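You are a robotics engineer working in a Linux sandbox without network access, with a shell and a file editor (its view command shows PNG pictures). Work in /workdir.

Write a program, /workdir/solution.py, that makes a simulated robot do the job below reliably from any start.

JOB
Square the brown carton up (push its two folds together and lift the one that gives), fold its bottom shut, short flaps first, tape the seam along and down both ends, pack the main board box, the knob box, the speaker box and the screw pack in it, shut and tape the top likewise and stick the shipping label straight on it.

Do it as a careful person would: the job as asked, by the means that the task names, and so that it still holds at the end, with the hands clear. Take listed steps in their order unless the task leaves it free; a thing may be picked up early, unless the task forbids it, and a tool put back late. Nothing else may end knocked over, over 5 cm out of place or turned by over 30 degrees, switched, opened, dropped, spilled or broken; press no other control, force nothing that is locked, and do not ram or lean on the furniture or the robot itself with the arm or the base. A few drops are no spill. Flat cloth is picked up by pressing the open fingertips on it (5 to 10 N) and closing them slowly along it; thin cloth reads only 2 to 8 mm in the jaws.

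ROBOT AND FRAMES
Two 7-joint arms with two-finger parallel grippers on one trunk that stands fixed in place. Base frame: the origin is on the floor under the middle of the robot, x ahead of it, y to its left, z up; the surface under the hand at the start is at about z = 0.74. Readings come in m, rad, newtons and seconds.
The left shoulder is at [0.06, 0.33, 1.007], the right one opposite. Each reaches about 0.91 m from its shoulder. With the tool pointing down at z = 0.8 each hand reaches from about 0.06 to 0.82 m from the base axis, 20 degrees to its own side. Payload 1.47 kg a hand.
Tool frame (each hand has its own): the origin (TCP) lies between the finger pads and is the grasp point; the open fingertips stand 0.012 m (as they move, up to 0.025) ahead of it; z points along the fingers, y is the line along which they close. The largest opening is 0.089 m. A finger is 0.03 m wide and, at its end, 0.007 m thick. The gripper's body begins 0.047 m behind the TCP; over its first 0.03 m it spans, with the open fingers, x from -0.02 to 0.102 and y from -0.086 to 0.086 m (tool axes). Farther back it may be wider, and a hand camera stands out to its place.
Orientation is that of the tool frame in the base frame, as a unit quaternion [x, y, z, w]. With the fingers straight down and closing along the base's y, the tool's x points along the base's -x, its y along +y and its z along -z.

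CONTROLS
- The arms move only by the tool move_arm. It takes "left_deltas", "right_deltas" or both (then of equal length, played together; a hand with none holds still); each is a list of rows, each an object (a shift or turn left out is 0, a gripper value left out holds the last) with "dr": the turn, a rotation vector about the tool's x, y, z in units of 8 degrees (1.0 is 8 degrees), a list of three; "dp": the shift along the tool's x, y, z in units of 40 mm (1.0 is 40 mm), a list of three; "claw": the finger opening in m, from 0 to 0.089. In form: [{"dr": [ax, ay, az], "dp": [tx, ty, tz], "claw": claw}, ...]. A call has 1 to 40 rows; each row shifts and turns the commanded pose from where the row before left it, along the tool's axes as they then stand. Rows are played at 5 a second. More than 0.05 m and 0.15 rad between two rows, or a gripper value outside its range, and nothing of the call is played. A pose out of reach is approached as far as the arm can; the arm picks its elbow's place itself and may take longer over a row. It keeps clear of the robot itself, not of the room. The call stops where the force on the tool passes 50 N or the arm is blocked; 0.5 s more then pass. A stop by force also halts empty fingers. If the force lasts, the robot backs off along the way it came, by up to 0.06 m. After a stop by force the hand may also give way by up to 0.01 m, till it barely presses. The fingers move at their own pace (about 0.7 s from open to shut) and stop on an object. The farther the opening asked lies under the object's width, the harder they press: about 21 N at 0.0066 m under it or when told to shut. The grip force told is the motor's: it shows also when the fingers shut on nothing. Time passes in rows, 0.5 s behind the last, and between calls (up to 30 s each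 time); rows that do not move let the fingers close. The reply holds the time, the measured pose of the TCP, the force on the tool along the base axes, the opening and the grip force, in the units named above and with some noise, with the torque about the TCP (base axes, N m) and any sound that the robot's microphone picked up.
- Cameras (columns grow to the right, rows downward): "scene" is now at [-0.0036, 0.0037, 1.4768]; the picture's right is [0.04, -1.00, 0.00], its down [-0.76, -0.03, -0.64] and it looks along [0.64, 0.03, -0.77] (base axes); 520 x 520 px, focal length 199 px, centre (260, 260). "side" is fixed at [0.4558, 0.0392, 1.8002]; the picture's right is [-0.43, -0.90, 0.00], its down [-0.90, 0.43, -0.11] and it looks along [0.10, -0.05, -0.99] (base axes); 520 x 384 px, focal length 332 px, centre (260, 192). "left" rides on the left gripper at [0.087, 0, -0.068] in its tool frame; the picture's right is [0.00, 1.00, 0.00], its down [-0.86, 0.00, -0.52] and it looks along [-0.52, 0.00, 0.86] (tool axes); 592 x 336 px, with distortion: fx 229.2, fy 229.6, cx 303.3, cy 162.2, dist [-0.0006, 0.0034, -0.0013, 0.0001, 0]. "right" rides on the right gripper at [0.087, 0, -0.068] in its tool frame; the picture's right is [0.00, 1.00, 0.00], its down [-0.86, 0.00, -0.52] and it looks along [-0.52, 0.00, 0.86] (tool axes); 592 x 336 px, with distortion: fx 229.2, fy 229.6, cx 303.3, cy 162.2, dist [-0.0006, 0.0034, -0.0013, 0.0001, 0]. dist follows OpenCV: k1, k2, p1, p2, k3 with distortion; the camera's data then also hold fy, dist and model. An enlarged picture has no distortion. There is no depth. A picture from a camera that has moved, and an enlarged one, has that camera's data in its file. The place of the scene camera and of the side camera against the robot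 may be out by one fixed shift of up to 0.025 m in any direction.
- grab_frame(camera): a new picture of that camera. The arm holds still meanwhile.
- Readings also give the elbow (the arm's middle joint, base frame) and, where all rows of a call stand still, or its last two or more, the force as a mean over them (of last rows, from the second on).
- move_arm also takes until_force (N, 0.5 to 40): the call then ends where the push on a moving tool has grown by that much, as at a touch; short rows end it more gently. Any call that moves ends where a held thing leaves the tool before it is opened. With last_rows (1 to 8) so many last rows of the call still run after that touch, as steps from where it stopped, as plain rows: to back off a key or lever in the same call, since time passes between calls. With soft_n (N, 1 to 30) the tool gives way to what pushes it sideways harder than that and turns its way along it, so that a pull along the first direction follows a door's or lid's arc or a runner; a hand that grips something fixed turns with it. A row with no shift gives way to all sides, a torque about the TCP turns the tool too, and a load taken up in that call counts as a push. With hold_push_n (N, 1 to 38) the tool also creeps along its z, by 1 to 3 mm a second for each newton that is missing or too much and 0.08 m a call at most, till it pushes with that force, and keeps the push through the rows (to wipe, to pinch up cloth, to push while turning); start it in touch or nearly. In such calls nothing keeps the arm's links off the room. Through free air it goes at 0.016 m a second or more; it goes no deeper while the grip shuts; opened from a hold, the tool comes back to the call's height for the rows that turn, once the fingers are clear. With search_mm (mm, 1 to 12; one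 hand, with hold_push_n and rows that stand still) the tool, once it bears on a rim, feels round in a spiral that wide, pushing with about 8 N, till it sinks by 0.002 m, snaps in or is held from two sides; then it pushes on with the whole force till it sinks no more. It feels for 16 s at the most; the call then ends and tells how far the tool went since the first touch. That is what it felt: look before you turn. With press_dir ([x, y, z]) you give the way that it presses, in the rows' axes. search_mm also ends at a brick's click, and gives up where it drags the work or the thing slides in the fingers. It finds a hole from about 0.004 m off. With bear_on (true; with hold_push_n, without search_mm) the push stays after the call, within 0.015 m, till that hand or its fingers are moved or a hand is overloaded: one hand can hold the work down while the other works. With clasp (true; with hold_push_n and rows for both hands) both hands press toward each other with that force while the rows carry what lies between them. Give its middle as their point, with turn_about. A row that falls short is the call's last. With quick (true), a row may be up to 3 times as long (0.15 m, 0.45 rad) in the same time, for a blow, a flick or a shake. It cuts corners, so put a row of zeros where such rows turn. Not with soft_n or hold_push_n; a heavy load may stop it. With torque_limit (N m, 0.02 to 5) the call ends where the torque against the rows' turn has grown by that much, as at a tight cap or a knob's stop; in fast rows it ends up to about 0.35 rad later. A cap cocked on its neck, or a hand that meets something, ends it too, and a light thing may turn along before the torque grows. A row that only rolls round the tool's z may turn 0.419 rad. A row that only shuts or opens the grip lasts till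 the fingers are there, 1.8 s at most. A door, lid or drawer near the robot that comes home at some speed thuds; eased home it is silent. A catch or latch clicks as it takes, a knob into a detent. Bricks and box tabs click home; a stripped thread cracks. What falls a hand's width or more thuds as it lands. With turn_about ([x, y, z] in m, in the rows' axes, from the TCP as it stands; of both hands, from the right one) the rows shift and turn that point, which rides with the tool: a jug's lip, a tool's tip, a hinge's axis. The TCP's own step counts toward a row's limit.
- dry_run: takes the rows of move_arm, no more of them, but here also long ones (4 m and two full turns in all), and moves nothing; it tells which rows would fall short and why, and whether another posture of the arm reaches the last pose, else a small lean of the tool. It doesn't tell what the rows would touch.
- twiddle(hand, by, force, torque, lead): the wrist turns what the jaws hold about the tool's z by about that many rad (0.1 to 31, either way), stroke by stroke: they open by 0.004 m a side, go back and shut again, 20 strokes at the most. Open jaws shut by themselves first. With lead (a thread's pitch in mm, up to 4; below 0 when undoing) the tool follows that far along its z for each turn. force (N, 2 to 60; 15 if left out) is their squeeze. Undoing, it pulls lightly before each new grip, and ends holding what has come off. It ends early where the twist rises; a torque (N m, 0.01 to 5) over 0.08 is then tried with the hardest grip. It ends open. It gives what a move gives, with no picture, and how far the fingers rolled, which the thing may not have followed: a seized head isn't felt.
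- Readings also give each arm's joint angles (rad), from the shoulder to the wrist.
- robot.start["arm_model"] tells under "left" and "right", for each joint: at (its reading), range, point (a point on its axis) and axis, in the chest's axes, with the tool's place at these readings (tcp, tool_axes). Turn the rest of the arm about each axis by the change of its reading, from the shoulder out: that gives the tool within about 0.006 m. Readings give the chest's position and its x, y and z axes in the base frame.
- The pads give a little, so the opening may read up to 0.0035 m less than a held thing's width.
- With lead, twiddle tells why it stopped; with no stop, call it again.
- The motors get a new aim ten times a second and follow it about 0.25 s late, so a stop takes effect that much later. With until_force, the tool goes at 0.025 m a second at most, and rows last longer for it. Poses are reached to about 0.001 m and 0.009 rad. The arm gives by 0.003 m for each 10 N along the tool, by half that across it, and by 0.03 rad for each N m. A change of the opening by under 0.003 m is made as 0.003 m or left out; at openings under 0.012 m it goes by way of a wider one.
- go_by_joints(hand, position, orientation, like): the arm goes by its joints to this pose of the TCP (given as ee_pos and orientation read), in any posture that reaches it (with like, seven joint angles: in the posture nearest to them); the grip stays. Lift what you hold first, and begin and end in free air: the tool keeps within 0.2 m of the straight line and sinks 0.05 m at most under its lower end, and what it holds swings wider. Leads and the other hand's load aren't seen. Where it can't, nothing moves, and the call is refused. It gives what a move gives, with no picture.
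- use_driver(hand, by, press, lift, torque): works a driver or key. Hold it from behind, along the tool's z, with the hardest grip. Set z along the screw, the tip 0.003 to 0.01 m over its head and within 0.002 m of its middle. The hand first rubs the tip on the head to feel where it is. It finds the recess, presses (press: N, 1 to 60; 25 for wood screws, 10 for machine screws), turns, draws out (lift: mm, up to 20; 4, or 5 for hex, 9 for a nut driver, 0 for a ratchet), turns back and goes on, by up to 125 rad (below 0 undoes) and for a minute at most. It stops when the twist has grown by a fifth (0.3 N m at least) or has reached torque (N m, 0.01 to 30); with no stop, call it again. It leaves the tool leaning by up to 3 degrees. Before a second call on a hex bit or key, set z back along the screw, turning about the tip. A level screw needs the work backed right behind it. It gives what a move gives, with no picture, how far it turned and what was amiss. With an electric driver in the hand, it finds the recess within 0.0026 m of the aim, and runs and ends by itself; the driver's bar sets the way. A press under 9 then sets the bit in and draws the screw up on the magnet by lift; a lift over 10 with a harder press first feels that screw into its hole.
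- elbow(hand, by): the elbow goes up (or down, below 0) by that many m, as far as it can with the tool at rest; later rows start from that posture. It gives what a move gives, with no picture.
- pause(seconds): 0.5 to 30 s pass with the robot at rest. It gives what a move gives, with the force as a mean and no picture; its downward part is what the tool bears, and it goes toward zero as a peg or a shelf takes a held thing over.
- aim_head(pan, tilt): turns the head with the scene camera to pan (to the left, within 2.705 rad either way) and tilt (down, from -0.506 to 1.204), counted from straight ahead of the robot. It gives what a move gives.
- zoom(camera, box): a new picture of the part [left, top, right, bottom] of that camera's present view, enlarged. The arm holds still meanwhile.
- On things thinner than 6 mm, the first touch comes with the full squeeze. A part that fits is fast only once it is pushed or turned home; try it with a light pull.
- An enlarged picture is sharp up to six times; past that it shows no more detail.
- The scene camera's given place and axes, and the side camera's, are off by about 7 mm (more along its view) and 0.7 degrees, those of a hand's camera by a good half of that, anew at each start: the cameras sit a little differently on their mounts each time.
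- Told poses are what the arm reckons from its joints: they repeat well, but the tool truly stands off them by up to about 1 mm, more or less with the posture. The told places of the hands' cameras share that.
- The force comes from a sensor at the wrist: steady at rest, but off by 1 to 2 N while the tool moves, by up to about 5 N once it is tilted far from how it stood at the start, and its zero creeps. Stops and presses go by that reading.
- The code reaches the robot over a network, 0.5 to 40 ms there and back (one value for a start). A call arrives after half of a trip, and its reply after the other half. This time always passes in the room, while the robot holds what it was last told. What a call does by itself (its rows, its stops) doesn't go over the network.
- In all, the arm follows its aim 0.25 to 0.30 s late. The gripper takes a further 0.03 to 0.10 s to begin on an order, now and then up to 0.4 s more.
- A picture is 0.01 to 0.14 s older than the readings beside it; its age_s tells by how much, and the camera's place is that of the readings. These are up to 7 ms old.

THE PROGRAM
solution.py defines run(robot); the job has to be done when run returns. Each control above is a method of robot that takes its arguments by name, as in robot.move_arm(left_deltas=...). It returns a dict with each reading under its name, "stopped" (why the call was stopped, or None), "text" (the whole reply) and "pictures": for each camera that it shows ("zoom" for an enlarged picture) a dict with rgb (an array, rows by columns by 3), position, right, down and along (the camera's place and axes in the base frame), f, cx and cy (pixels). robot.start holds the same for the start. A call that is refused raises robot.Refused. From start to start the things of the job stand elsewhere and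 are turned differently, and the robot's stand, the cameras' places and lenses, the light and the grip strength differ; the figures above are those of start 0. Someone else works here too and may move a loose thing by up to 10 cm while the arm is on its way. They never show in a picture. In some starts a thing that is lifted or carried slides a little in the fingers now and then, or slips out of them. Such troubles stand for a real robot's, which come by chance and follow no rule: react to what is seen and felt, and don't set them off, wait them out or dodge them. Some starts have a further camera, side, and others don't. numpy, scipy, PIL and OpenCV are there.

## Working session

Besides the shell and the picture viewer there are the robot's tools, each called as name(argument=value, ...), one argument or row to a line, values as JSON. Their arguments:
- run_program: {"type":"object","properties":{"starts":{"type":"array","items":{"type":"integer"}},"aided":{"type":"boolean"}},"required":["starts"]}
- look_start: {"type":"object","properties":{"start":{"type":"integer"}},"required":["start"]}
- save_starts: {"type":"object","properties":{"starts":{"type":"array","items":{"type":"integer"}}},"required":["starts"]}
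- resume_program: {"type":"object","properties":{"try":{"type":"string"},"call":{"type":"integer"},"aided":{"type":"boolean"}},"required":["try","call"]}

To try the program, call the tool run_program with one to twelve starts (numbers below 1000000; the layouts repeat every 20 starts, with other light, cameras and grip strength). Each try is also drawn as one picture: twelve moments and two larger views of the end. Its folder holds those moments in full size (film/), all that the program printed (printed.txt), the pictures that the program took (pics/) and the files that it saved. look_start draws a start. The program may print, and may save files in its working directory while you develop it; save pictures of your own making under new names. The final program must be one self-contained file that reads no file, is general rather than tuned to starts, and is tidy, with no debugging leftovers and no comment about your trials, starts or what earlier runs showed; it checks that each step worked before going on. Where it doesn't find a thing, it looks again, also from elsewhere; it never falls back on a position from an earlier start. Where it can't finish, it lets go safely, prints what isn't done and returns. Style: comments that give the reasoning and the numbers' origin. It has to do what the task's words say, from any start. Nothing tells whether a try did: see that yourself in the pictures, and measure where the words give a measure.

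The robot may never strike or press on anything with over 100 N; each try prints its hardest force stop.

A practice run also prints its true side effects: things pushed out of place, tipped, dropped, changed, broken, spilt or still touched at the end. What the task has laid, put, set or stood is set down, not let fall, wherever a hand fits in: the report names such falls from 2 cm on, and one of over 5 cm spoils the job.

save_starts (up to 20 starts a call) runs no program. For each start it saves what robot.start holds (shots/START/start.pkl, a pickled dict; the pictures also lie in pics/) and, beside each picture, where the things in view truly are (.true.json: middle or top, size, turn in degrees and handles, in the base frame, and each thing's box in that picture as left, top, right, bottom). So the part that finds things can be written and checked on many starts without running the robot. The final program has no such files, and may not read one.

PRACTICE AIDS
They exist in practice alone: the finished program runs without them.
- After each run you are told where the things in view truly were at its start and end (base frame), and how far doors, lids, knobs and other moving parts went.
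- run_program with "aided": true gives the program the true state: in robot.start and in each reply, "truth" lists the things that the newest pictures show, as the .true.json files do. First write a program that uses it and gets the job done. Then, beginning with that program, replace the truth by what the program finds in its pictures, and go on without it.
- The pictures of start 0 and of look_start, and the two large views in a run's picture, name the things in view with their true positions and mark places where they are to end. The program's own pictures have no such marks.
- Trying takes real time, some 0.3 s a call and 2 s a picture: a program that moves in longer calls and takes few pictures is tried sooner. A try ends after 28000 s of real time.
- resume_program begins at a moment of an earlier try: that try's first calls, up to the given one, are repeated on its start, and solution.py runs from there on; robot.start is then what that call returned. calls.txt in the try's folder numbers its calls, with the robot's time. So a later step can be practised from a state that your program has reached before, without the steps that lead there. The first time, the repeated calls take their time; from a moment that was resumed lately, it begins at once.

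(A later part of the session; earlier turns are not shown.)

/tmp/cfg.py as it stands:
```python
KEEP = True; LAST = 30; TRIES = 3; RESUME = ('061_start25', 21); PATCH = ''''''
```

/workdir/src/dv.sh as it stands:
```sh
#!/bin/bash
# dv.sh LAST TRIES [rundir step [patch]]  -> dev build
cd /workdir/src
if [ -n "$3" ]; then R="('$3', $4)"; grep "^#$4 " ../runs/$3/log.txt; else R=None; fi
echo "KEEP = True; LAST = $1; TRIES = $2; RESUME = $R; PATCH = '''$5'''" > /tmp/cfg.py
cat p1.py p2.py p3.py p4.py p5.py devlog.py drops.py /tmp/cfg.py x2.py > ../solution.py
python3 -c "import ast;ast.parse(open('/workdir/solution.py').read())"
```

```bash
cd /workdir/src; cat p6.py; cat x2.py; cat devlog.py | head -80; grep -v "hand-hand\|The carton is" /tmp/ma.txt | cut -c1-200 | tail -n +24; echo ------; grep -v "hand-hand\|The carton is" /tmp/mb.txt | cut -c1-200 | tail -n +27; ps aux | grep mock.py | head -3
```

```text
def run(robot):
    job = Job(robot)
    steps = job.steps()
    for done, (what, step) in enumerate(steps):
        for _ in range(3):
            try:
                step()
                break
            except (Stuck, robot.Refused) as trouble:
                print('Trouble trying to %s: %s' % (what, trouble))
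                job.let_go(keep=('label',))
        else:
            job.let_go()
            print('Not done: ' + '; '.join(what for what, _ in steps[done:]))
            return
    print('The carton is packed, taped and labelled.')

# ---- dev tail: state is pickled before every step; RESUME = (run dir, step number)
import types, sys, io
_m = types.ModuleType('sol'); _m.__dict__.update(globals()); sys.modules['sol'] = _m
for _c in (Pose, Spot, Solid, Shape, Rim, Arm, Bot, View, Scene, Job, Edges, Hold): _c.__module__ = 'sol'
def _known(robot): return dict(E1=FALLEN['gun'][2], E2=FALLEN['gun'][3], E3=FALLEN['gun'][4], robot=robot, FLAT=FLAT, TUBE=TUBE, GUN=GUN, FLIPPED=FLIPPED, LABEL=LABEL, LEAFLET=LEAFLET, **ITEMS)
def save_job(job, f):
    known = {id(v): k for k, v in _known(job.bot.robot).items()}
    for v in job.scene.whole.values(): v.colours = None
    job.bot.last = {k: v for k, v in job.bot.last.items() if k != 'pictures'}
    p = pickle.Pickler(open(f, 'wb')); p.persistent_id = lambda o: known.get(id(o)); p.dump((job, _Log.n, _Log.truth))
def load_job(robot, f):
    u = pickle.Unpickler(open(f, 'rb')); u.persistent_load = lambda k: _known(robot)[k]
    old, _Log.n, _Log.truth = u.load(); [old.__dict__.setdefault(k, v) for k, v in dict(labelled=False, rolled=set(), bumps=Counter(), swivel=0).items()]
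    return old
def run(robot):
    _Log.keep = KEEP; first = 0
    if RESUME:
        first = RESUME[1] if RESUME[1] < 50 else 99; job = load_job(robot, '/workdir/runs/%s/job%02d.pkl' % RESUME)
        try: exec(PATCH, dict(globals(), job=job, robot=robot))
        except Exception: print(traceback.format_exc())
    else:
        job = Job(robot)
    steps = job.steps(); done = 98
    try:
        for done, (what, step) in list(enumerate(steps))[first:LAST]:
            save_job(job, 'job%02d.pkl' % done)
            print('#%d %s: call %d t=%.0f cpu=%.0f' % (done, what, _Log.n, job.bot.last['clock'], time.process_time()))
            for _ in range(TRIES):
                try:
                    step(); break
                except (Stuck, robot.Refused) as trouble:
                    fr = [f for f in traceback.extract_tb(sys.exc_info()[2])]
                    print('TROUBLE call', _Log.n, trouble, '/'.join(f.name for f in fr))
                    if TRIES > 1: job.let_go(keep=('label',))
            else:
                print('GAVE UP'); break
        else:
            save_job(job, 'job%02d.pkl' % (done + 1))
    except Exception:
        print(traceback.format_exc())
    print('END call %d t=%.0f cpu=%.0f' % (_Log.n, job.bot.last['clock'], time.process_time()), state(_Log.truth))

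# ---- dev only
import builtins, pickle, os, time, traceback
np.set_printoptions(precision=4, suppress=True, linewidth=220)
class _Log:
    f = None; n = 0; pics = 0; truth = {}; keep = False; last = None
def print(*a, **k):
    if _Log.f is None: _Log.f = open('log.txt', 'w')
    builtins.print(*a, **k, file=_Log.f, flush=True)
def truth(r):
    return {t['name']: t for t in r.get('truth') or []}
def moved_by(pose):
    return (pose.p * 1000).round(1), Rotation.from_matrix(pose.R).as_rotvec(degrees=True).round(1)
def state(T):
    c = T.get('brown carton')
    s = ' '.join('%s=%s' % (''.join(w[0] for w in n.split()[2:]), t['now']) for n, t in sorted(T.items()) if 'now' in t)
    return '%s %s' % (c and (c['centre'], c['yaw'], c['tilt']), s)
_call = Bot.call
def call(self, control, **a):
    _Log.n += 1
    try:
        r = _call(self, control, **a)
    except self.robot.Refused as e:
        print('   REFUSED', _Log.n, control, str(e)[:200]); raise
    _Log.last = r
    if control not in ('zoom', 'grab_frame'):
        keep = ('_ee_pos', '_contact_force', '_mean force', '_torque', '_gripper_', '_joint angles')
        fr = '/'.join(f.name for f in traceback.extract_stack()[-6:-1] if f.name not in ('play', '<genexpr>', 'call'))
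        with open('replies.txt', 'a') as f:
            f.write('%d t=%.1f %s %s %s\n' % (_Log.n, r['clock'], fr, {k: v for k, v in a.items() if 'deltas' not in k and k not in ('position', 'orientation', 'like', 'press_dir')}, r['stopped'] or ''))
            for h in HANDS:
                if h + '_deltas' in a or a.get('hand') == h or control == 'pause':
                    f.write('    %s aim %s ' % (h, self.aim[h].p.round(4).tolist()) + ' '.join('%s=%s' % (k[1:6], r[h + k + ('width' if k == '_gripper_' else '')]) for k in keep if h + k + ('width' if k == '_gripper_' else '') in r) + ' g=%s\n' % r[h + '_gripper_force'])
            for l in r['text'].split('\n'):
                if l.startswith('heard'): f.write('    ' + l[:100] + '\n')
    if truth(r):
        _Log.truth = truth(r)
        for h, hold in self.held.items():
            key = {'gun': 'blue tape gun', 'label': 'shipping label'}.get(hold.name, hold.name); t = _Log.truth.get(key)
            if t:
                m = self.pose(h).then(hold.grasp.inverse()); c = m.inverse().carries(t['centre'])
                print('    held', _Log.n, hold.name, (c * 1000).round(1), 'tilt', t.get('tilt'), '%.0f' % math.degrees(math.acos(np.clip(m.R[2, 2], -1, 1))), 'yaw %.0f' % wrapped(t['yaw'] - spot_of(m).yaw, 90))
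    extra = [l[:130] for l in r['text'].split('\n') if not l.startswith(('left_', 'right_', 'chest', 'head ', 'clock', 'stops so far', 'left joints', 'right joints')) and 'rip' not in l[:12] and 'as much as was asked' not in l]
    if extra and control not in ('zoom', 'grab_frame'): print('   !! call', _Log.n, control, extra)
    if control == 'go_by_joints': print('   joints', _Log.n, a['hand'], np.round(a['like'], 1), 't=%.0f' % r['clock'])
    if control == 'zoom':
        _Log.pics += 1
        if _Log.keep:
            pic = r['pictures']['zoom']; d = {'truth': r.get('truth'), 'camera': a['camera'], 'pic': dict(pic)}; d['pic']['rgb'] = cv2.imencode('.png', pic['rgb'])[1]
            pickle.dump(d, open('v%03d.pkl' % _Log.n, 'wb'))
    return r
Bot.call = call
def tspot(T, n, shape):
    key = {'gun': 'blue tape gun', 'label': 'shipping label', 'carton': 'brown carton'}.get(n, n)
    if key not in T: return None
    t = T[key]; c = t['centre']
    if n == 'carton':
        if shape.size[2] > 0.05 and shape is not TUBE and 'brown carton inside' in T: c = T['brown carton inside']['top']
        return Spot(c[0], c[1], t['yaw'] + 180)
    if n == 'gun': return Spot(*(vec(*c) - 0.017 * heading(t['yaw'] + 90))[:2], t['yaw'])
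    if n == 'leaflet': return Spot(*(vec(*c) - 0.0965 * heading(t['yaw'] + 90))[:2], t['yaw'] + 90)
    return Spot(c[0], c[1], t['yaw'] + 90)
_search = View.search
def search(self, *a, **k):
    r = _search(self, *a, **k); _Log.share = r[1]; return r
View.search = search
_look = Scene.look
def look(self, name, shape, around, radius, camera='scene', *a, **k):
    pose = _look(self, name, shape, around, radius, camera, *a, **k)
    s = tspot(_Log.truth, name, shape); e = ''
    if s and pose is not None:
        d = pose.p - s.pose.p; e = 'err %.1f %.1f %.1f' % (d[0] * 1000, d[1] * 1000, wrapped(spot_of(pose).yaw - s.yaw, shape.period))
    print('  look', _Log.n, name, camera, 'NONE' if pose is None else np.round(self.spots[name], 3), '%.2f' % _Log.share, e, state(_Log.truth) if name == 'carton' else '')
    return pose
Scene.look = look
_stands = Scene.stands
def stands(self, name, *a):
    r = _stands(self, name, *a)
    if not r: print('  NOT STANDING', _Log.n, name)
    return r
------
   aside screw pack 0.003 True [  0.64  -0.03 -40.  ] -> [0.48 0.16 0.  ]
   aside knob box 0.003 True [  0.79   0.14 234.  ] -> [0.5 0.3 0. ]
agent    12667  0.0  0.0   4320  2680 ?        S    21:15   0:00 grep mock.py
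```

```bash
cd /workdir/src; while pgrep -f "mock.py" >/dev/null; do sleep 5; done; grep -v "hand-hand\|The carton is" /tmp/ma.txt | cut -c1-200 | tail -n +23; echo ------; grep -v "hand-hand\|The carton is" /tmp/mb.txt | cut -c1-200 | tail -n +26
```

```text
== layout 5
   hand left label 0.000 square_up:486/push_folds:513
   hand left main board box -0.001 square_up:486/push_folds:509
   strain right -2.719 tape:717/pin_and_roll:736/run_gun:776
   sim 1100 s, 524 calls, 20 jumps, 0 spins, cpu 95
== layout 6
   aside main board box 0.003 True [  0.56   0.01 -25.  ] -> [ 0.48  0.2  90.  ]
   aside knob box 0.003 True [  0.41  -0.02 266.  ] -> [ 0.56  0.28 90.  ]
   strain right -2.721 tape:717/pin_and_roll:736/run_gun:776
   links left carton 0.024 pack:867/set_down:232
   sim 1128 s, 536 calls, 16 jumps, 0 spins, cpu 115
== layout 7
   aside speaker box 0.003 True [  0.62   0.04 267.  ] -> [0.5  0.28 0.  ]
   load left label -0.001 make_room:424/move_aside:436/shift:459/take:207/lift:223
   strain right -2.734 tape:717/pin_and_roll:736/run_gun:776
   sim 1095 s, 523 calls, 15 jumps, 0 spins, cpu 101
== layout 8
   strain right -2.721 tape:717/pin_and_roll:736/run_gun:776
   sim 1074 s, 510 calls, 14 jumps, 1 spins, cpu 83
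------
== layout 14
   aside screw pack 0.003 True [  0.64  -0.03 -40.  ] -> [0.48 0.16 0.  ]
   aside knob box 0.003 True [  0.79   0.14 234.  ] -> [0.5 0.3 0. ]
   strain right -2.737 tape:717/pin_and_roll:736/run_gun:776
   sim 1158 s, 552 calls, 18 jumps, 1 spins, cpu 121
== layout 15
   aside main board box 0.003 True [0.3  0.11 1.  ] -> [ 0.42  0.28 90.  ]
   strain right -2.931 tape:717/pin_and_roll:736/run_gun:776
   sim 1114 s, 526 calls, 27 jumps, 0 spins, cpu 108
== layout 16
   aside main board box 0.003 True [ 0.43  0.05 45.  ] -> [ 0.56  0.24 90.  ]
   strain right -2.723 tape:717/pin_and_roll:736/run_gun:776
   sim 1106 s, 523 calls, 18 jumps, 0 spins, cpu 104
== layout 17
   aside main board box 0.003 True [  0.49  -0.04 169.  ] -> [0.5  0.26 0.  ]
   strain right -2.779 tape:717/pin_and_roll:736/run_gun:776
   sim 1104 s, 523 calls, 19 jumps, 0 spins, cpu 97
== layout 19
   strain right -2.725 tape:717/pin_and_roll:736/run_gun:776
   sim 1101 s, 524 calls, 19 jumps, 1 spins, cpu 82
```

```bash
cd /workdir/src; ./dv.sh 30 3; df -h /workdir | tail -1; du -sh /workdir/runs
```

```text
/dev/vda        252G  4.5G   77G   6% /
3.0G	/workdir/runs
```

run_program(
  starts=[43,55,56,58,51,53,41,46,49,40,54,57],
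  aided=true,
)

```text
start 43: the program ran to its end; ended at 1077 s after 538 calls; force stops 0; side effects: none; picture: runs/065_start43/film.png
truly, at the start (base frame, m): brown carton middle [0.512, -0.069, 0.742], turned -86.0 degrees; main board box middle [0.407, 0.149, 0.753], turned -165.0 degrees; brown carton inside top [0.47, -0.072, 0.833], turned -86.0 degrees; knob box middle [0.34, 0.277, 0.754], turned 74.0 degrees; speaker box middle [0.468, 0.273, 0.755], turned 73.0 degrees; screw pack middle [0.397, 0.357, 0.756], turned 126.0 degrees; shipping label middle [0.615, 0.185, 0.815], turned -113.0 degrees; brown carton left bottom flap middle [0.42, -0.051, 0.749], turned to 0.0 degrees (shut 90.0, open 0.0); brown carton front bottom flap middle [0.418, -0.076, 0.742], turned to 0.0 degrees (shut 90.0, open 0.0); brown carton back bottom flap middle [0.432, -0.256, 0.752], turned to 0.0 degrees (shut 90.0, open 0.0); brown carton left wall middle [0.51, -0.044, 0.749], turned to 2.0 degrees (shut 90.0, open 0.0); brown carton back wall middle [0.526, -0.248, 0.752], turned to 178.0 degrees (shut 90.0, open 0.0); brown carton left top flap middle [0.6, -0.037, 0.749], turned to 0.0 degrees (shut 90.0, open 0.0); brown carton front top flap middle [0.605, -0.062, 0.742], turned to 0.0 degrees (shut 90.0, open 0.0); brown carton back top flap middle [0.619, -0.241, 0.752], turned to 0.0 degrees (shut 90.0, open 0.0); label feeder middle [0.639, 0.174, 0.777], turned -113.0 degrees
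truly, at the end (base frame, m): brown carton middle [0.509, -0.26, 0.79], turned -176.0 degrees; main board box middle [0.556, -0.228, 0.76], turned 95.0 degrees; brown carton inside top [0.503, -0.169, 0.748], turned -176.0 degrees; knob box middle [0.454, -0.24, 0.761], turned 92.0 degrees; speaker box middle [0.536, -0.155, 0.762], turned -87.0 degrees; screw pack middle [0.464, -0.161, 0.764], turned 69.0 degrees; shipping label middle [0.498, -0.132, 0.84], turned -87.0 degrees; blue tape gun middle [0.508, -0.474, 0.769], turned 24.0 degrees; brown carton front top flap middle [0.506, -0.215, 0.838], turned to 90.1 degrees (shut 90.0, open 0.0); brown carton right top flap middle [0.43, -0.173, 0.834], turned to 89.9 degrees (shut 90.0, open 0.0); brown carton right wall middle [0.384, -0.177, 0.79], turned to 88.5 degrees (shut 90.0, open 0.0)
truly, parts that move: brown carton left bottom flap turns from 90 (shut) to 0 (open) degrees: 0 at the start, 0 to 111.5 on the way, 89.7 at the end; brown carton front bottom flap turns from 90 (shut) to 0 (open) degrees: 0 at the start, -0.1 to 90.3 on the way, 90 at the end; brown carton back bottom flap turns from 90 (shut) to 0 (open) degrees: 0 at the start, -0.1 to 90.3 on the way, 90 at the end; brown carton left wall turns from 90 (shut) to 0 (open) degrees: 2 at the start, 2 to 135 on the way, 88.5 at the end; brown carton back wall turns from 90 (shut) to 0 (open) degrees: 178 at the start, 45 to 178 on the way, 91.5 at the end; brown carton left top flap turns from 90 (shut) to 0 (open) degrees: 0 at the start, 0 to 112.2 on the way, 89.9 at the end; brown carton front top flap turns from 90 (shut) to 0 (open) degrees: 0 at the start, -0.2 to 90.3 on the way, 90.1 at the end; brown carton back top flap turns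 from 90 (shut) to 0 (open) degrees: 0 at the start, -2.4 to 90.3 on the way, 90.1 at the end

start 55: the program ran to its end; ended at 483 s after 244 calls; force stops 1, the hardest at 55 N; side effects: sk gun is still touched; sk gun does not stay where it was left; picture: runs/065_start55/film.png
truly, at the start (base frame, m): brown carton middle [0.336, -0.067, 0.742], turned -90.0 degrees; main board box middle [0.3, 0.107, 0.753], turned -89.0 degrees; brown carton inside top [0.294, -0.067, 0.833], turned -90.0 degrees; knob box middle [0.306, 0.235, 0.754], turned -64.0 degrees; speaker box middle [0.509, 0.259, 0.755], turned 135.0 degrees; screw pack middle [0.441, 0.155, 0.756], turned -120.0 degrees; shipping label middle [0.594, 0.109, 0.815], turned -65.0 degrees; brown carton left top flap middle [0.426, -0.041, 0.749], turned to 0.0 degrees (shut 90.0, open 0.0); brown carton front top flap middle [0.43, -0.067, 0.742], turned to 0.0 degrees (shut 90.0, open 0.0); label feeder middle [0.618, 0.12, 0.777], turned -65.0 degrees; brown carton back top flap middle [0.43, -0.246, 0.752], turned to 0.0 degrees (shut 90.0, open 0.0); brown carton left wall middle [0.336, -0.042, 0.749], turned to 2.0 degrees (shut 90.0, open 0.0); brown carton back wall middle [0.336, -0.247, 0.752], turned to 178.0 degrees (shut 90.0, open 0.0); brown carton left bottom flap middle [0.246, -0.042, 0.749], turned to 0.0 degrees (shut 90.0, open 0.0); brown carton front bottom flap middle [0.242, -0.067, 0.742], turned to 0.0 degrees (shut 90.0, open 0.0); brown carton back bottom flap middle [0.242, -0.247, 0.752], turned to 0.0 degrees (shut 90.0, open 0.0)
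truly, at the end (base frame, m): brown carton middle [0.486, -0.274, 0.879], turned 5.0 degrees; main board box middle [0.421, 0.279, 0.753], turned 0.0 degrees; knob box middle [0.306, 0.235, 0.754], turned -64.0 degrees; speaker box middle [0.509, 0.259, 0.755], turned 135.0 degrees; screw pack middle [0.441, 0.155, 0.756], turned -120.0 degrees; shipping label middle [0.594, 0.109, 0.815], turned -65.0 degrees; blue tape gun middle [0.467, -0.464, 1.015], turned 0.0 degrees; brown carton front bottom flap middle [0.482, -0.238, 0.955], turned to 52.5 degrees (shut 90.0, open 0.0); brown carton left bottom flap middle [0.407, -0.189, 0.925], turned to 87.8 degrees (shut 90.0, open 0.0); brown carton left wall middle [0.361, -0.193, 0.879], turned to 89.7 degrees (shut 90.0, open 0.0); brown carton front top flap middle [0.486, -0.274, 0.785], turned to 0.3 degrees (shut 90.0, open 0.0); brown carton right bottom flap middle [0.549, -0.176, 0.925], turned to 87.8 degrees (shut 90.0, open 0.0); brown carton back bottom flap middle [0.473, -0.127, 0.955], turned to 52.7 degrees (shut 90.0, open 0.0); brown carton left top flap middle [0.361, -0.193, 0.789], turned to -0.0 degrees (shut 90.0, open 0.0)
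truly, parts that move: brown carton left top flap turns from 90 (shut) to 0 (open) degrees: 0 at the start, 0 to 0 on the way, -0 at the end; brown carton front top flap turns from 90 (shut) to 0 (open) degrees: 0 at the start, 0 to 2.7 on the way, 0.3 at the end; brown carton back top flap turns from 90 (shut) to 0 (open) degrees: 0 at the start, -1.6 to 1 on the way, 1 at the end; brown carton left wall turns from 90 (shut) to 0 (open) degrees: 2 at the start, 2 to 135 on the way, 89.7 at the end; brown carton back wall turns from 90 (shut) to 0 (open) degrees: 178 at the start, 45 to 178 on the way, 90.3 at the end; brown carton left bottom flap turns from 90 (shut) to 0 (open) degrees: 0 at the start, 0 to 111.1 on the way, 87.8 at the end; brown carton front bottom flap turns from 90 (shut) to 0 (open) degrees: 0 at the start, -0.2 to 90.3 on the way, 52.5 at the end; brown carton back bottom flap turns from 90 (shut) to 0 (open) degrees: 0 at the start, 0 to 90.3 on the way, 52.7 at the end

start 56: the program ran to its end; ended at 1165 s after 570 calls; force stops 0; side effects: none; picture: runs/065_start56/film.png
truly, at the start (base frame, m): brown carton middle [0.569, -0.183, 0.742], turned -80.0 degrees; main board box middle [0.43, 0.048, 0.753], turned -45.0 degrees; brown carton inside top [0.527, -0.19, 0.833], turned -80.0 degrees; knob box middle [0.457, 0.232, 0.754], turned 145.0 degrees; speaker box middle [0.542, 0.131, 0.755], turned 90.0 degrees; screw pack middle [0.542, 0.044, 0.756], turned 1.0 degrees; shipping label middle [0.69, 0.075, 0.815], turned -100.0 degrees; brown carton left bottom flap middle [0.476, -0.174, 0.749], turned to 0.0 degrees (shut 90.0, open 0.0); brown carton front bottom flap middle [0.476, -0.199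, 0.742], turned to 0.0 degrees (shut 90.0, open 0.0); brown carton left wall middle [0.565, -0.159, 0.749], turned to 2.0 degrees (shut 90.0, open 0.0); brown carton back bottom flap middle [0.506, -0.376, 0.752], turned to 0.0 degrees (shut 90.0, open 0.0); brown carton back wall middle [0.599, -0.361, 0.752], turned to 178.0 degrees (shut 90.0, open 0.0); brown carton left top flap middle [0.653, -0.144, 0.749], turned to 0.0 degrees (shut 90.0, open 0.0); brown carton front top flap middle [0.661, -0.168, 0.742], turned to 0.0 degrees (shut 90.0, open 0.0); brown carton back top flap middle [0.691, -0.345, 0.752], turned to 0.0 degrees (shut 90.0, open 0.0); label feeder middle [0.716, 0.07, 0.777], turned -100.0 degrees
truly, at the end (base frame, m): brown carton middle [0.508, -0.26, 0.79], turned -176.0 degrees; main board box middle [0.556, -0.227, 0.76], turned 95.0 degrees; brown carton inside top [0.502, -0.169, 0.748], turned -176.0 degrees; knob box middle [0.453, -0.238, 0.761], turned 91.0 degrees; speaker box middle [0.536, -0.156, 0.762], turned -87.0 degrees; screw pack middle [0.465, -0.159, 0.764], turned -60.0 degrees; shipping label middle [0.498, -0.134, 0.841], turned -86.0 degrees; brown carton front top flap middle [0.505, -0.215, 0.838], turned to 90.1 degrees (shut 90.0, open 0.0); brown carton right top flap middle [0.428, -0.172, 0.834], turned to 89.9 degrees (shut 90.0, open 0.0); brown carton right wall middle [0.383, -0.176, 0.79], turned to 88.3 degrees (shut 90.0, open 0.0)
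truly, parts that move: brown carton left bottom flap turns from 90 (shut) to 0 (open) degrees: 0 at the start, 0 to 110.5 on the way, 89.7 at the end; brown carton front bottom flap turns from 90 (shut) to 0 (open) degrees: 0 at the start, -0.1 to 90.3 on the way, 90 at the end; brown carton left wall turns from 90 (shut) to 0 (open) degrees: 2 at the start, 2 to 135 on the way, 88.3 at the end; brown carton back bottom flap turns from 90 (shut) to 0 (open) degrees: 0 at the start, -0.1 to 90.3 on the way, 90 at the end; brown carton back wall turns from 90 (shut) to 0 (open) degrees: 178 at the start, 45 to 178 on the way, 91.7 at the end; brown carton left top flap turns from 90 (shut) to 0 (open) degrees: 0 at the start, 0 to 111.3 on the way, 89.9 at the end; brown carton front top flap turns from 90 (shut) to 0 (open) degrees: 0 at the start, -0.3 to 90.3 on the way, 90.1 at the end; brown carton back top flap turns from 90 (shut) to 0 (open) degrees: 0 at the start, -2 to 90.3 on the way, 90.1 at the end

start 58: the program ran to its end; ended at 1217 s after 607 calls; force stops 0; side effects: none; picture: runs/065_start58/film.png
truly, at the start (base frame, m): brown carton middle [0.565, -0.2, 0.742], turned -90.0 degrees; main board box middle [0.519, -0.019, 0.753], turned 153.0 degrees; brown carton inside top [0.523, -0.2, 0.833], turned -90.0 degrees; knob box middle [0.47, 0.095, 0.754], turned -87.0 degrees; speaker box middle [0.455, 0.163, 0.755], turned 162.0 degrees; screw pack middle [0.539, 0.165, 0.756], turned 124.0 degrees; shipping label middle [0.685, 0.04, 0.815], turned -90.0 degrees; brown carton back bottom flap middle [0.471, -0.38, 0.752], turned to 0.0 degrees (shut 90.0, open 0.0); brown carton back wall middle [0.565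, -0.38, 0.752], turned to 178.0 degrees (shut 90.0, open 0.0); brown carton front bottom flap middle [0.471, -0.2, 0.742], turned to 0.0 degrees (shut 90.0, open 0.0); brown carton left bottom flap middle [0.475, -0.175, 0.749], turned to 0.0 degrees (shut 90.0, open 0.0); brown carton left wall middle [0.565, -0.175, 0.749], turned to 2.0 degrees (shut 90.0, open 0.0); brown carton back top flap middle [0.659, -0.38, 0.752], turned to 0.0 degrees (shut 90.0, open 0.0); label feeder middle [0.711, 0.04, 0.777], turned -90.0 degrees; brown carton front top flap middle [0.659, -0.2, 0.742], turned to 0.0 degrees (shut 90.0, open 0.0); brown carton left top flap middle [0.655, -0.175, 0.749], turned to 0.0 degrees (shut 90.0, open 0.0)
truly, at the end (base frame, m): brown carton middle [0.505, -0.262, 0.79], turned -176.0 degrees; main board box middle [0.556, -0.23, 0.76], turned -85.0 degrees; brown carton inside top [0.499, -0.171, 0.748], turned -176.0 degrees; knob box middle [0.454, -0.242, 0.761], turned -87.0 degrees; speaker box middle [0.536, -0.158, 0.762], turned 4.0 degrees; screw pack middle [0.463, -0.163, 0.764], turned 160.0 degrees; shipping label middle [0.495, -0.133, 0.841], turned -86.0 degrees; brown carton front top flap middle [0.502, -0.217, 0.838], turned to 90.1 degrees (shut 90.0, open 0.0); brown carton right top flap middle [0.427, -0.175, 0.834], turned to 89.9 degrees (shut 90.0, open 0.0); brown carton right wall middle [0.381, -0.179, 0.79], turned to 89.3 degrees (shut 90.0, open 0.0); blue tape gun middle [0.591, -0.626, 0.769], turned 10.0 degrees
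truly, parts that move: brown carton back bottom flap turns from 90 (shut) to 0 (open) degrees: 0 at the start, -0.2 to 90.3 on the way, 90 at the end; brown carton back wall turns from 90 (shut) to 0 (open) degrees: 178 at the start, 45 to 178 on the way, 90.7 at the end; brown carton front bottom flap turns from 90 (shut) to 0 (open) degrees: 0 at the start, -0.2 to 90.3 on the way, 90 at the end; brown carton left bottom flap turns from 90 (shut) to 0 (open) degrees: 0 at the start, 0 to 111.2 on the way, 89.7 at the end; brown carton left wall turns from 90 (shut) to 0 (open) degrees: 2 at the start, 2 to 135 on the way, 89.3 at the end; brown carton back top flap turns from 90 (shut) to 0 (open) degrees: 0 at the start, -1.7 to 90.3 on the way, 90.1 at the end; brown carton front top flap turns from 90 (shut) to 0 (open) degrees: 0 at the start, -0.2 to 90.3 on the way, 90.1 at the end; brown carton left top flap turns from 90 (shut) to 0 (open) degrees: 0 at the start, 0 to 111.5 on the way, 89.9 at the end

start 51: the program ran to its end; ended at 1342 s after 663 calls; force stops 0; side effects: none; picture: runs/065_start51/film.png
truly, at the start (base frame, m): brown carton middle [0.467, -0.184, 0.742], turned -81.0 degrees; main board box middle [0.401, 0.021, 0.753], turned -3.0 degrees; brown carton inside top [0.426, -0.19, 0.833], turned -81.0 degrees; knob box middle [0.482, 0.156, 0.754], turned -1.0 degrees; speaker box middle [0.378, 0.182, 0.755], turned -172.0 degrees; screw pack middle [0.698, -0.109, 0.756], turned 134.0 degrees; shipping label middle [0.587, 0.092, 0.815], turned -59.0 degrees; brown carton left bottom flap middle [0.375, -0.173, 0.749], turned to 0.0 degrees (shut 90.0, open 0.0); brown carton left wall middle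 [0.464, -0.159, 0.749], turned to 2.0 degrees (shut 90.0, open 0.0); brown carton front bottom flap middle [0.375, -0.198, 0.742], turned to 0.0 degrees (shut 90.0, open 0.0); brown carton back bottom flap middle [0.402, -0.376, 0.752], turned to 0.0 degrees (shut 90.0, open 0.0); brown carton left top flap middle [0.552, -0.145, 0.749], turned to 0.0 degrees (shut 90.0, open 0.0); brown carton back wall middle [0.495, -0.361, 0.752], turned to 178.0 degrees (shut 90.0, open 0.0); brown carton front top flap middle [0.56, -0.169, 0.742], turned to 0.0 degrees (shut 90.0, open 0.0); label feeder middle [0.609, 0.106, 0.777], turned -59.0 degrees; brown carton back top flap middle [0.588, -0.347, 0.752], turned to 0.0 degrees (shut 90.0, open 0.0)
truly, at the end (base frame, m): brown carton middle [0.498, -0.296, 0.79], turned -180.0 degrees; main board box middle [0.551, -0.265, 0.76], turned -87.0 degrees; brown carton inside top [0.497, -0.204, 0.748], turned -180.0 degrees; knob box middle [0.446, -0.272, 0.761], turned -92.0 degrees; speaker box middle [0.53, -0.193, 0.762], turned 1.0 degrees; screw pack middle [0.457, -0.192, 0.764], turned 116.0 degrees; shipping label middle [0.494, -0.168, 0.84], turned -89.0 degrees; brown carton front top flap middle [0.498, -0.25, 0.838], turned to 90.1 degrees (shut 90.0, open 0.0); brown carton right top flap middle [0.425, -0.204, 0.834], turned to 89.9 degrees (shut 90.0, open 0.0); brown carton right wall middle [0.379, -0.205, 0.79], turned to 89.1 degrees (shut 90.0, open 0.0); brown carton left top flap middle [0.567, -0.204, 0.834], turned to 89.9 degrees (shut 90.0, open 0.0); brown carton back top flap middle [0.494, -0.158, 0.838], turned to 90.1 degrees (shut 90.0, open 0.0); blue tape gun middle [0.623, -0.571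, 0.769], turned 16.0 degrees; brown carton front bottom flap middle [0.498, -0.25, 0.742], turned to 90.0 degrees (shut 90.0, open 0.0)
truly, parts that move: brown carton left bottom flap turns from 90 (shut) to 0 (open) degrees: 0 at the start, 0 to 113 on the way, 89.7 at the end; brown carton left wall turns from 90 (shut) to 0 (open) degrees: 2 at the start, 2 to 135 on the way, 89.1 at the end; brown carton front bottom flap turns from 90 (shut) to 0 (open) degrees: 0 at the start, -0.1 to 90.3 on the way, 90 at the end; brown carton back bottom flap turns from 90 (shut) to 0 (open) degrees: 0 at the start, -0.1 to 90.3 on the way, 90 at the end; brown carton left top flap turns from 90 (shut) to 0 (open) degrees: 0 at the start, 0 to 111.6 on the way, 89.9 at the end; brown carton back wall turns from 90 (shut) to 0 (open) degrees: 178 at the start, 45 to 178 on the way, 90.9 at the end; brown carton front top flap turns from 90 (shut) to 0 (open) degrees: 0 at the start, -0.1 to 90.3 on the way, 90.1 at the end; brown carton back top flap turns from 90 (shut) to 0 (open) degrees: 0 at the start, -2.1 to 90.3 on the way, 90.1 at the end

start 53: the program ran to its end; ended at 1276 s after 603 calls; force stops 0; side effects: none; picture: runs/065_start53/film.png
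truly, at the start (base frame, m): brown carton middle [0.36, -0.083, 0.742], turned -93.0 degrees; main board box middle [0.417, 0.318, 0.753], turned -161.0 degrees; brown carton inside top [0.318, -0.081, 0.833], turned -93.0 degrees; knob box middle [0.304, 0.31, 0.754], turned 27.0 degrees; speaker box middle [0.422, 0.106, 0.755], turned 46.0 degrees; screw pack middle [0.331, 0.083, 0.756], turned 6.0 degrees; shipping label middle [0.505, 0.139, 0.815], turned -88.0 degrees; brown carton left top flap middle [0.451, -0.062, 0.749], turned to 0.0 degrees (shut 90.0, open 0.0); brown carton front top flap middle [0.454, -0.088, 0.742], turned to 0.0 degrees (shut 90.0, open 0.0); brown carton left wall middle [0.361, -0.058, 0.749], turned to 2.0 degrees (shut 90.0, open 0.0); brown carton back top flap middle [0.445, -0.267, 0.752], turned to 0.0 degrees (shut 90.0, open 0.0); brown carton back wall middle [0.351, -0.263, 0.752], turned to 178.0 degrees (shut 90.0, open 0.0); brown carton left bottom flap middle [0.271, -0.053, 0.749], turned to 0.0 degrees (shut 90.0, open 0.0); brown carton front bottom flap middle [0.266, -0.078, 0.742], turned to 0.0 degrees (shut 90.0, open 0.0); brown carton back bottom flap middle [0.257, -0.258, 0.752], turned to 0.0 degrees (shut 90.0, open 0.0); label feeder middle [0.531, 0.14, 0.777], turned -88.0 degrees
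truly, at the end (base frame, m): brown carton middle [0.5, -0.293, 0.79], turned -179.0 degrees; main board box middle [0.552, -0.263, 0.76], turned 93.0 degrees; brown carton inside top [0.497, -0.202, 0.748], turned -179.0 degrees; knob box middle [0.448, -0.27, 0.761], turned 89.0 degrees; speaker box middle [0.535, -0.19, 0.762], turned -179.0 degrees; screw pack middle [0.462, -0.189, 0.764], turned 34.0 degrees; shipping label middle [0.492, -0.167, 0.84], turned -88.0 degrees; blue tape gun middle [0.469, -0.526, 0.769], turned 20.0 degrees; brown carton front top flap middle [0.498, -0.248, 0.838], turned to 90.1 degrees (shut 90.0, open 0.0); brown carton right top flap middle [0.425, -0.203, 0.834], turned to 89.9 degrees (shut 90.0, open 0.0); brown carton right wall middle [0.379, -0.204, 0.79], turned to 89.2 degrees (shut 90.0, open 0.0); brown carton left top flap middle [0.567, -0.2, 0.834], turned to 89.9 degrees (shut 90.0, open 0.0); brown carton back top flap middle [0.494, -0.155, 0.838], turned to 90.1 degrees (shut 90.0, open 0.0); brown carton front bottom flap middle [0.498, -0.248, 0.742], turned to 90.0 degrees (shut 90.0, open 0.0)
truly, parts that move: brown carton left top flap turns from 90 (shut) to 0 (open) degrees: 0 at the start, 0 to 112 on the way, 89.9 at the end; brown carton front top flap turns from 90 (shut) to 0 (open) degrees: 0 at the start, -0.1 to 90.3 on the way, 90.1 at the end; brown carton left wall turns from 90 (shut) to 0 (open) degrees: 2 at the start, 2 to 135 on the way, 89.2 at the end; brown carton back top flap turns from 90 (shut) to 0 (open) degrees: 0 at the start, -2.2 to 90.3 on the way, 90.1 at the end; brown carton back wall turns from 90 (shut) to 0 (open) degrees: 178 at the start, 45 to 178 on the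 way, 90.8 at the end; brown carton left bottom flap turns from 90 (shut) to 0 (open) degrees: 0 at the start, 0 to 112.3 on the way, 89.7 at the end; brown carton front bottom flap turns from 90 (shut) to 0 (open) degrees: 0 at the start, 0 to 90.3 on the way, 90 at the end; brown carton back bottom flap turns from 90 (shut) to 0 (open) degrees: 0 at the start, 0 to 90.3 on the way, 90 at the end

start 41: the program ran to its end; ended at 1168 s after 578 calls; force stops 0; side effects: none; picture: runs/065_start41/film.png
truly, at the start (base frame, m): brown carton middle [0.566, -0.121, 0.742], turned -90.0 degrees; main board box middle [0.506, 0.11, 0.753], turned 9.0 degrees; brown carton inside top [0.524, -0.121, 0.833], turned -90.0 degrees; knob box middle [0.499, 0.247, 0.754], turned 131.0 degrees; speaker box middle [0.591, 0.06, 0.755], turned -120.0 degrees; screw pack middle [0.595, 0.273, 0.756], turned -153.0 degrees; shipping label middle [0.725, 0.14, 0.815], turned -62.0 degrees; brown carton back bottom flap middle [0.473, -0.301, 0.752], turned to 0.0 degrees (shut 90.0, open 0.0); brown carton front bottom flap middle [0.472, -0.121, 0.742], turned to 0.0 degrees (shut 90.0, open 0.0); brown carton left bottom flap middle [0.476, -0.096, 0.749], turned to 0.0 degrees (shut 90.0, open 0.0); brown carton back wall middle [0.567, -0.301, 0.752], turned to 178.0 degrees (shut 90.0, open 0.0); brown carton left wall middle [0.566, -0.096, 0.749], turned to 2.0 degrees (shut 90.0, open 0.0); brown carton back top flap middle [0.661, -0.3, 0.752], turned to 0.0 degrees (shut 90.0, open 0.0); brown carton left top flap middle [0.656, -0.095, 0.749], turned to 0.0 degrees (shut 90.0, open 0.0); brown carton front top flap middle [0.66, -0.121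, 0.742], turned to 0.0 degrees (shut 90.0, open 0.0)
truly, at the end (base frame, m): brown carton middle [0.522, -0.258, 0.79], turned -174.0 degrees; main board box middle [0.573, -0.223, 0.76], turned 97.0 degrees; brown carton inside top [0.512, -0.167, 0.748], turned -174.0 degrees; knob box middle [0.467, -0.241, 0.761], turned 96.0 degrees; speaker box middle [0.545, -0.154, 0.762], turned 7.0 degrees; screw pack middle [0.474, -0.162, 0.764], turned 19.0 degrees; shipping label middle [0.503, -0.129, 0.84], turned -83.0 degrees; brown carton front top flap middle [0.517, -0.213, 0.838], turned to 90.1 degrees (shut 90.0, open 0.0); brown carton right top flap middle [0.44, -0.174, 0.834], turned to 89.9 degrees (shut 90.0, open 0.0); brown carton right wall middle [0.394, -0.179, 0.79], turned to 89.0 degrees (shut 90.0, open 0.0)
truly, parts that move: brown carton back bottom flap turns from 90 (shut) to 0 (open) degrees: 0 at the start, -1.5 to 90.3 on the way, 90 at the end; brown carton front bottom flap turns from 90 (shut) to 0 (open) degrees: 0 at the start, -0.2 to 90.3 on the way, 90 at the end; brown carton left bottom flap turns from 90 (shut) to 0 (open) degrees: 0 at the start, 0 to 110.5 on the way, 89.7 at the end; brown carton back wall turns from 90 (shut) to 0 (open) degrees: 178 at the start, 45 to 178 on the way, 91 at the end; brown carton left wall turns from 90 (shut) to 0 (open) degrees: 2 at the start, 2 to 135 on the way, 89 at the end; brown carton back top flap turns from 90 (shut) to 0 (open) degrees: 0 at the start, -1.9 to 90.3 on the way, 90.1 at the end; brown carton left top flap turns from 90 (shut) to 0 (open) degrees: 0 at the start, 0 to 112.1 on the way, 89.9 at the end; brown carton front top flap turns from 90 (shut)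 to 0 (open) degrees: 0 at the start, -0.9 to 90.3 on the way, 90.1 at the end

start 46: the program ran to its end; ended at 1267 s after 607 calls; force stops 0; side effects: none; picture: runs/065_start46/film.png
truly, at the start (base frame, m): brown carton middle [0.565, -0.2, 0.742], turned -90.0 degrees; main board box middle [0.556, 0.012, 0.753], turned -115.0 degrees; brown carton inside top [0.523, -0.2, 0.833], turned -90.0 degrees; knob box middle [0.413, -0.016, 0.754], turned 176.0 degrees; speaker box middle [0.653, 0.169, 0.755], turned 11.0 degrees; screw pack middle [0.578, 0.17, 0.756], turned 109.0 degrees; shipping label middle [0.685, 0.04, 0.815], turned -90.0 degrees; brown carton back bottom flap middle [0.471, -0.38, 0.752], turned to 0.0 degrees (shut 90.0, open 0.0); brown carton back wall middle [0.565, -0.38, 0.752], turned to 178.0 degrees (shut 90.0, open 0.0); brown carton front bottom flap middle [0.471, -0.2, 0.742], turned to 0.0 degrees (shut 90.0, open 0.0); brown carton left bottom flap middle [0.475, -0.175, 0.749], turned to 0.0 degrees (shut 90.0, open 0.0); brown carton left wall middle [0.565, -0.175, 0.749], turned to 2.0 degrees (shut 90.0, open 0.0); brown carton back top flap middle [0.659, -0.38, 0.752], turned to 0.0 degrees (shut 90.0, open 0.0); brown carton front top flap middle [0.659, -0.2, 0.742], turned to 0.0 degrees (shut 90.0, open 0.0); brown carton left top flap middle [0.655, -0.175, 0.749], turned to 0.0 degrees (shut 90.0, open 0.0); blue tape gun middle [0.589, -0.626, 0.769], turned 10.0 degrees
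truly, at the end (base frame, m): brown carton middle [0.507, -0.261, 0.79], turned -176.0 degrees; main board box middle [0.558, -0.229, 0.76], turned 94.0 degrees; brown carton inside top [0.501, -0.169, 0.748], turned -176.0 degrees; knob box middle [0.454, -0.241, 0.761], turned 93.0 degrees; speaker box middle [0.537, -0.157, 0.762], turned -177.0 degrees; screw pack middle [0.466, -0.16, 0.764], turned -13.0 degrees; shipping label middle [0.498, -0.134, 0.841], turned -87.0 degrees; brown carton front top flap middle [0.504, -0.215, 0.838], turned to 90.1 degrees (shut 90.0, open 0.0); brown carton right top flap middle [0.43, -0.173, 0.834], turned to 89.9 degrees (shut 90.0, open 0.0); brown carton right wall middle [0.384, -0.176, 0.79], turned to 89.8 degrees (shut 90.0, open 0.0); blue tape gun middle [0.588, -0.627, 0.769], turned 10.0 degrees
truly, parts that move: brown carton back bottom flap turns from 90 (shut) to 0 (open) degrees: 0 at the start, -0.3 to 90.3 on the way, 90 at the end; brown carton back wall turns from 90 (shut) to 0 (open) degrees: 178 at the start, 45 to 178 on the way, 90.2 at the end; brown carton front bottom flap turns from 90 (shut) to 0 (open) degrees: 0 at the start, 0 to 90.3 on the way, 90 at the end; brown carton left bottom flap turns from 90 (shut) to 0 (open) degrees: 0 at the start, 0 to 111.4 on the way, 89.7 at the end; brown carton left wall turns from 90 (shut) to 0 (open) degrees: 2 at the start, 2 to 135 on the way, 89.8 at the end; brown carton back top flap turns from 90 (shut) to 0 (open) degrees: 0 at the start, -2.3 to 90.3 on the way, 90.1 at the end; brown carton front top flap turns from 90 (shut) to 0 (open) degrees: 0 at the start, -0.3 to 90.3 on the way, 90.1 at the end; brown carton left top flap turns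 from 90 (shut) to 0 (open) degrees: 0 at the start, 0 to 111.1 on the way, 89.9 at the end

start 49: the program ran to its end; ended at 1047 s after 519 calls; force stops 0; side effects: none; picture: runs/065_start49/film.png
truly, at the start (base frame, m): brown carton middle [0.461, -0.155, 0.742], turned -74.0 degrees; main board box middle [0.414, 0.068, 0.753], turned -162.0 degrees; brown carton inside top [0.42, -0.167, 0.833], turned -74.0 degrees; knob box middle [0.395, 0.207, 0.754], turned 44.0 degrees; speaker box middle [0.507, 0.119, 0.755], turned 10.0 degrees; screw pack middle [0.62, 0.224, 0.756], turned 134.0 degrees; shipping label middle [0.644, 0.073, 0.815], turned -115.0 degrees; brown carton left bottom flap middle [0.367, -0.156, 0.749], turned to 0.0 degrees (shut 90.0, open 0.0); brown carton front bottom flap middle [0.371, -0.181, 0.742], turned to 0.0 degrees (shut 90.0, open 0.0); brown carton back bottom flap middle [0.42, -0.354, 0.752], turned to 0.0 degrees (shut 90.0, open 0.0); brown carton left wall middle [0.454, -0.131, 0.749], turned to 2.0 degrees (shut 90.0, open 0.0); label feeder middle [0.668, 0.062, 0.777], turned -115.0 degrees; brown carton back wall middle [0.511, -0.328, 0.752], turned to 178.0 degrees (shut 90.0, open 0.0); brown carton left top flap middle [0.54, -0.106, 0.749], turned to 0.0 degrees (shut 90.0, open 0.0); brown carton front top flap middle [0.551, -0.129, 0.742], turned to 0.0 degrees (shut 90.0, open 0.0); brown carton back top flap middle [0.601, -0.302, 0.752], turned to 0.0 degrees (shut 90.0, open 0.0)
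truly, at the end (base frame, m): brown carton middle [0.503, -0.296, 0.79], turned -179.0 degrees; main board box middle [0.551, -0.265, 0.76], turned -87.0 degrees; brown carton inside top [0.501, -0.205, 0.748], turned -179.0 degrees; knob box middle [0.448, -0.272, 0.761], turned 88.0 degrees; speaker box middle [0.535, -0.193, 0.762], turned -179.0 degrees; screw pack middle [0.463, -0.192, 0.764], turned 103.0 degrees; shipping label middle [0.499, -0.169, 0.84], turned -89.0 degrees; brown carton front top flap middle [0.502, -0.251, 0.838], turned to 90.1 degrees (shut 90.0, open 0.0); brown carton right top flap middle [0.428, -0.205, 0.834], turned to 89.9 degrees (shut 90.0, open 0.0); blue tape gun middle [0.584, -0.506, 0.769], turned 19.0 degrees; brown carton right wall middle [0.383, -0.206, 0.79], turned to 88.8 degrees (shut 90.0, open 0.0); brown carton back top flap middle [0.497, -0.158, 0.838], turned to 90.1 degrees (shut 90.0, open 0.0); brown carton left top flap middle [0.571, -0.204, 0.834], turned to 89.9 degrees (shut 90.0, open 0.0); brown carton front bottom flap middle [0.502, -0.251, 0.742], turned to 90.0 degrees (shut 90.0, open 0.0)
truly, parts that move: brown carton left bottom flap turns from 90 (shut) to 0 (open) degrees: 0 at the start, 0 to 111.1 on the way, 89.7 at the end; brown carton front bottom flap turns from 90 (shut) to 0 (open) degrees: 0 at the start, -0.2 to 90.3 on the way, 90 at the end; brown carton back bottom flap turns from 90 (shut) to 0 (open) degrees: 0 at the start, -0.1 to 90.3 on the way, 90 at the end; brown carton left wall turns from 90 (shut) to 0 (open) degrees: 2 at the start, 2 to 135 on the way, 88.8 at the end; brown carton back wall turns from 90 (shut) to 0 (open) degrees: 178 at the start, 45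 to 178 on the way, 91.2 at the end; brown carton left top flap turns from 90 (shut) to 0 (open) degrees: 0 at the start, 0 to 111.9 on the way, 89.9 at the end; brown carton front top flap turns from 90 (shut) to 0 (open) degrees: 0 at the start, -0.2 to 90.3 on the way, 90.1 at the end; brown carton back top flap turns from 90 (shut) to 0 (open) degrees: 0 at the start, -2.2 to 90.3 on the way, 90.1 at the end

start 40: the program ran to its end; ended at 1437 s after 722 calls; force stops 0; side effects: none; picture: runs/065_start40/film.png
truly, at the start (base frame, m): main board box middle [0.538, 0.083, 0.753], turned -99.0 degrees; brown carton inside top [0.501, -0.151, 0.833], turned -80.0 degrees; knob box middle [0.495, 0.215, 0.754], turned 154.0 degrees; speaker box middle [0.635, 0.261, 0.755], turned -141.0 degrees; screw pack middle [0.806, -0.064, 0.756], turned -28.0 degrees; shipping label middle [0.742, 0.205, 0.815], turned -94.0 degrees; brown carton back wall middle [0.573, -0.322, 0.752], turned to 178.0 degrees (shut 90.0, open 0.0); brown carton back bottom flap middle [0.48, -0.337, 0.752], turned to 0.0 degrees (shut 90.0, open 0.0); brown carton back top flap middle [0.665, -0.306, 0.752], turned to 0.0 degrees (shut 90.0, open 0.0); brown carton front bottom flap middle [0.45, -0.16, 0.742], turned to 0.0 degrees (shut 90.0, open 0.0); brown carton left wall middle [0.539, -0.119, 0.749], turned to 2.0 degrees (shut 90.0, open 0.0); brown carton left bottom flap middle [0.45, -0.134, 0.749], turned to 0.0 degrees (shut 90.0, open 0.0); brown carton front top flap middle [0.636, -0.129, 0.742], turned to 0.0 degrees (shut 90.0, open 0.0); brown carton left top flap middle [0.627, -0.105, 0.749], turned to 0.0 degrees (shut 90.0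, open 0.0); blue tape gun middle [0.67, -0.502, 0.769], turned 31.0 degrees; pad board middle [0.69, 0.845, 0.747], turned -90.0 degrees
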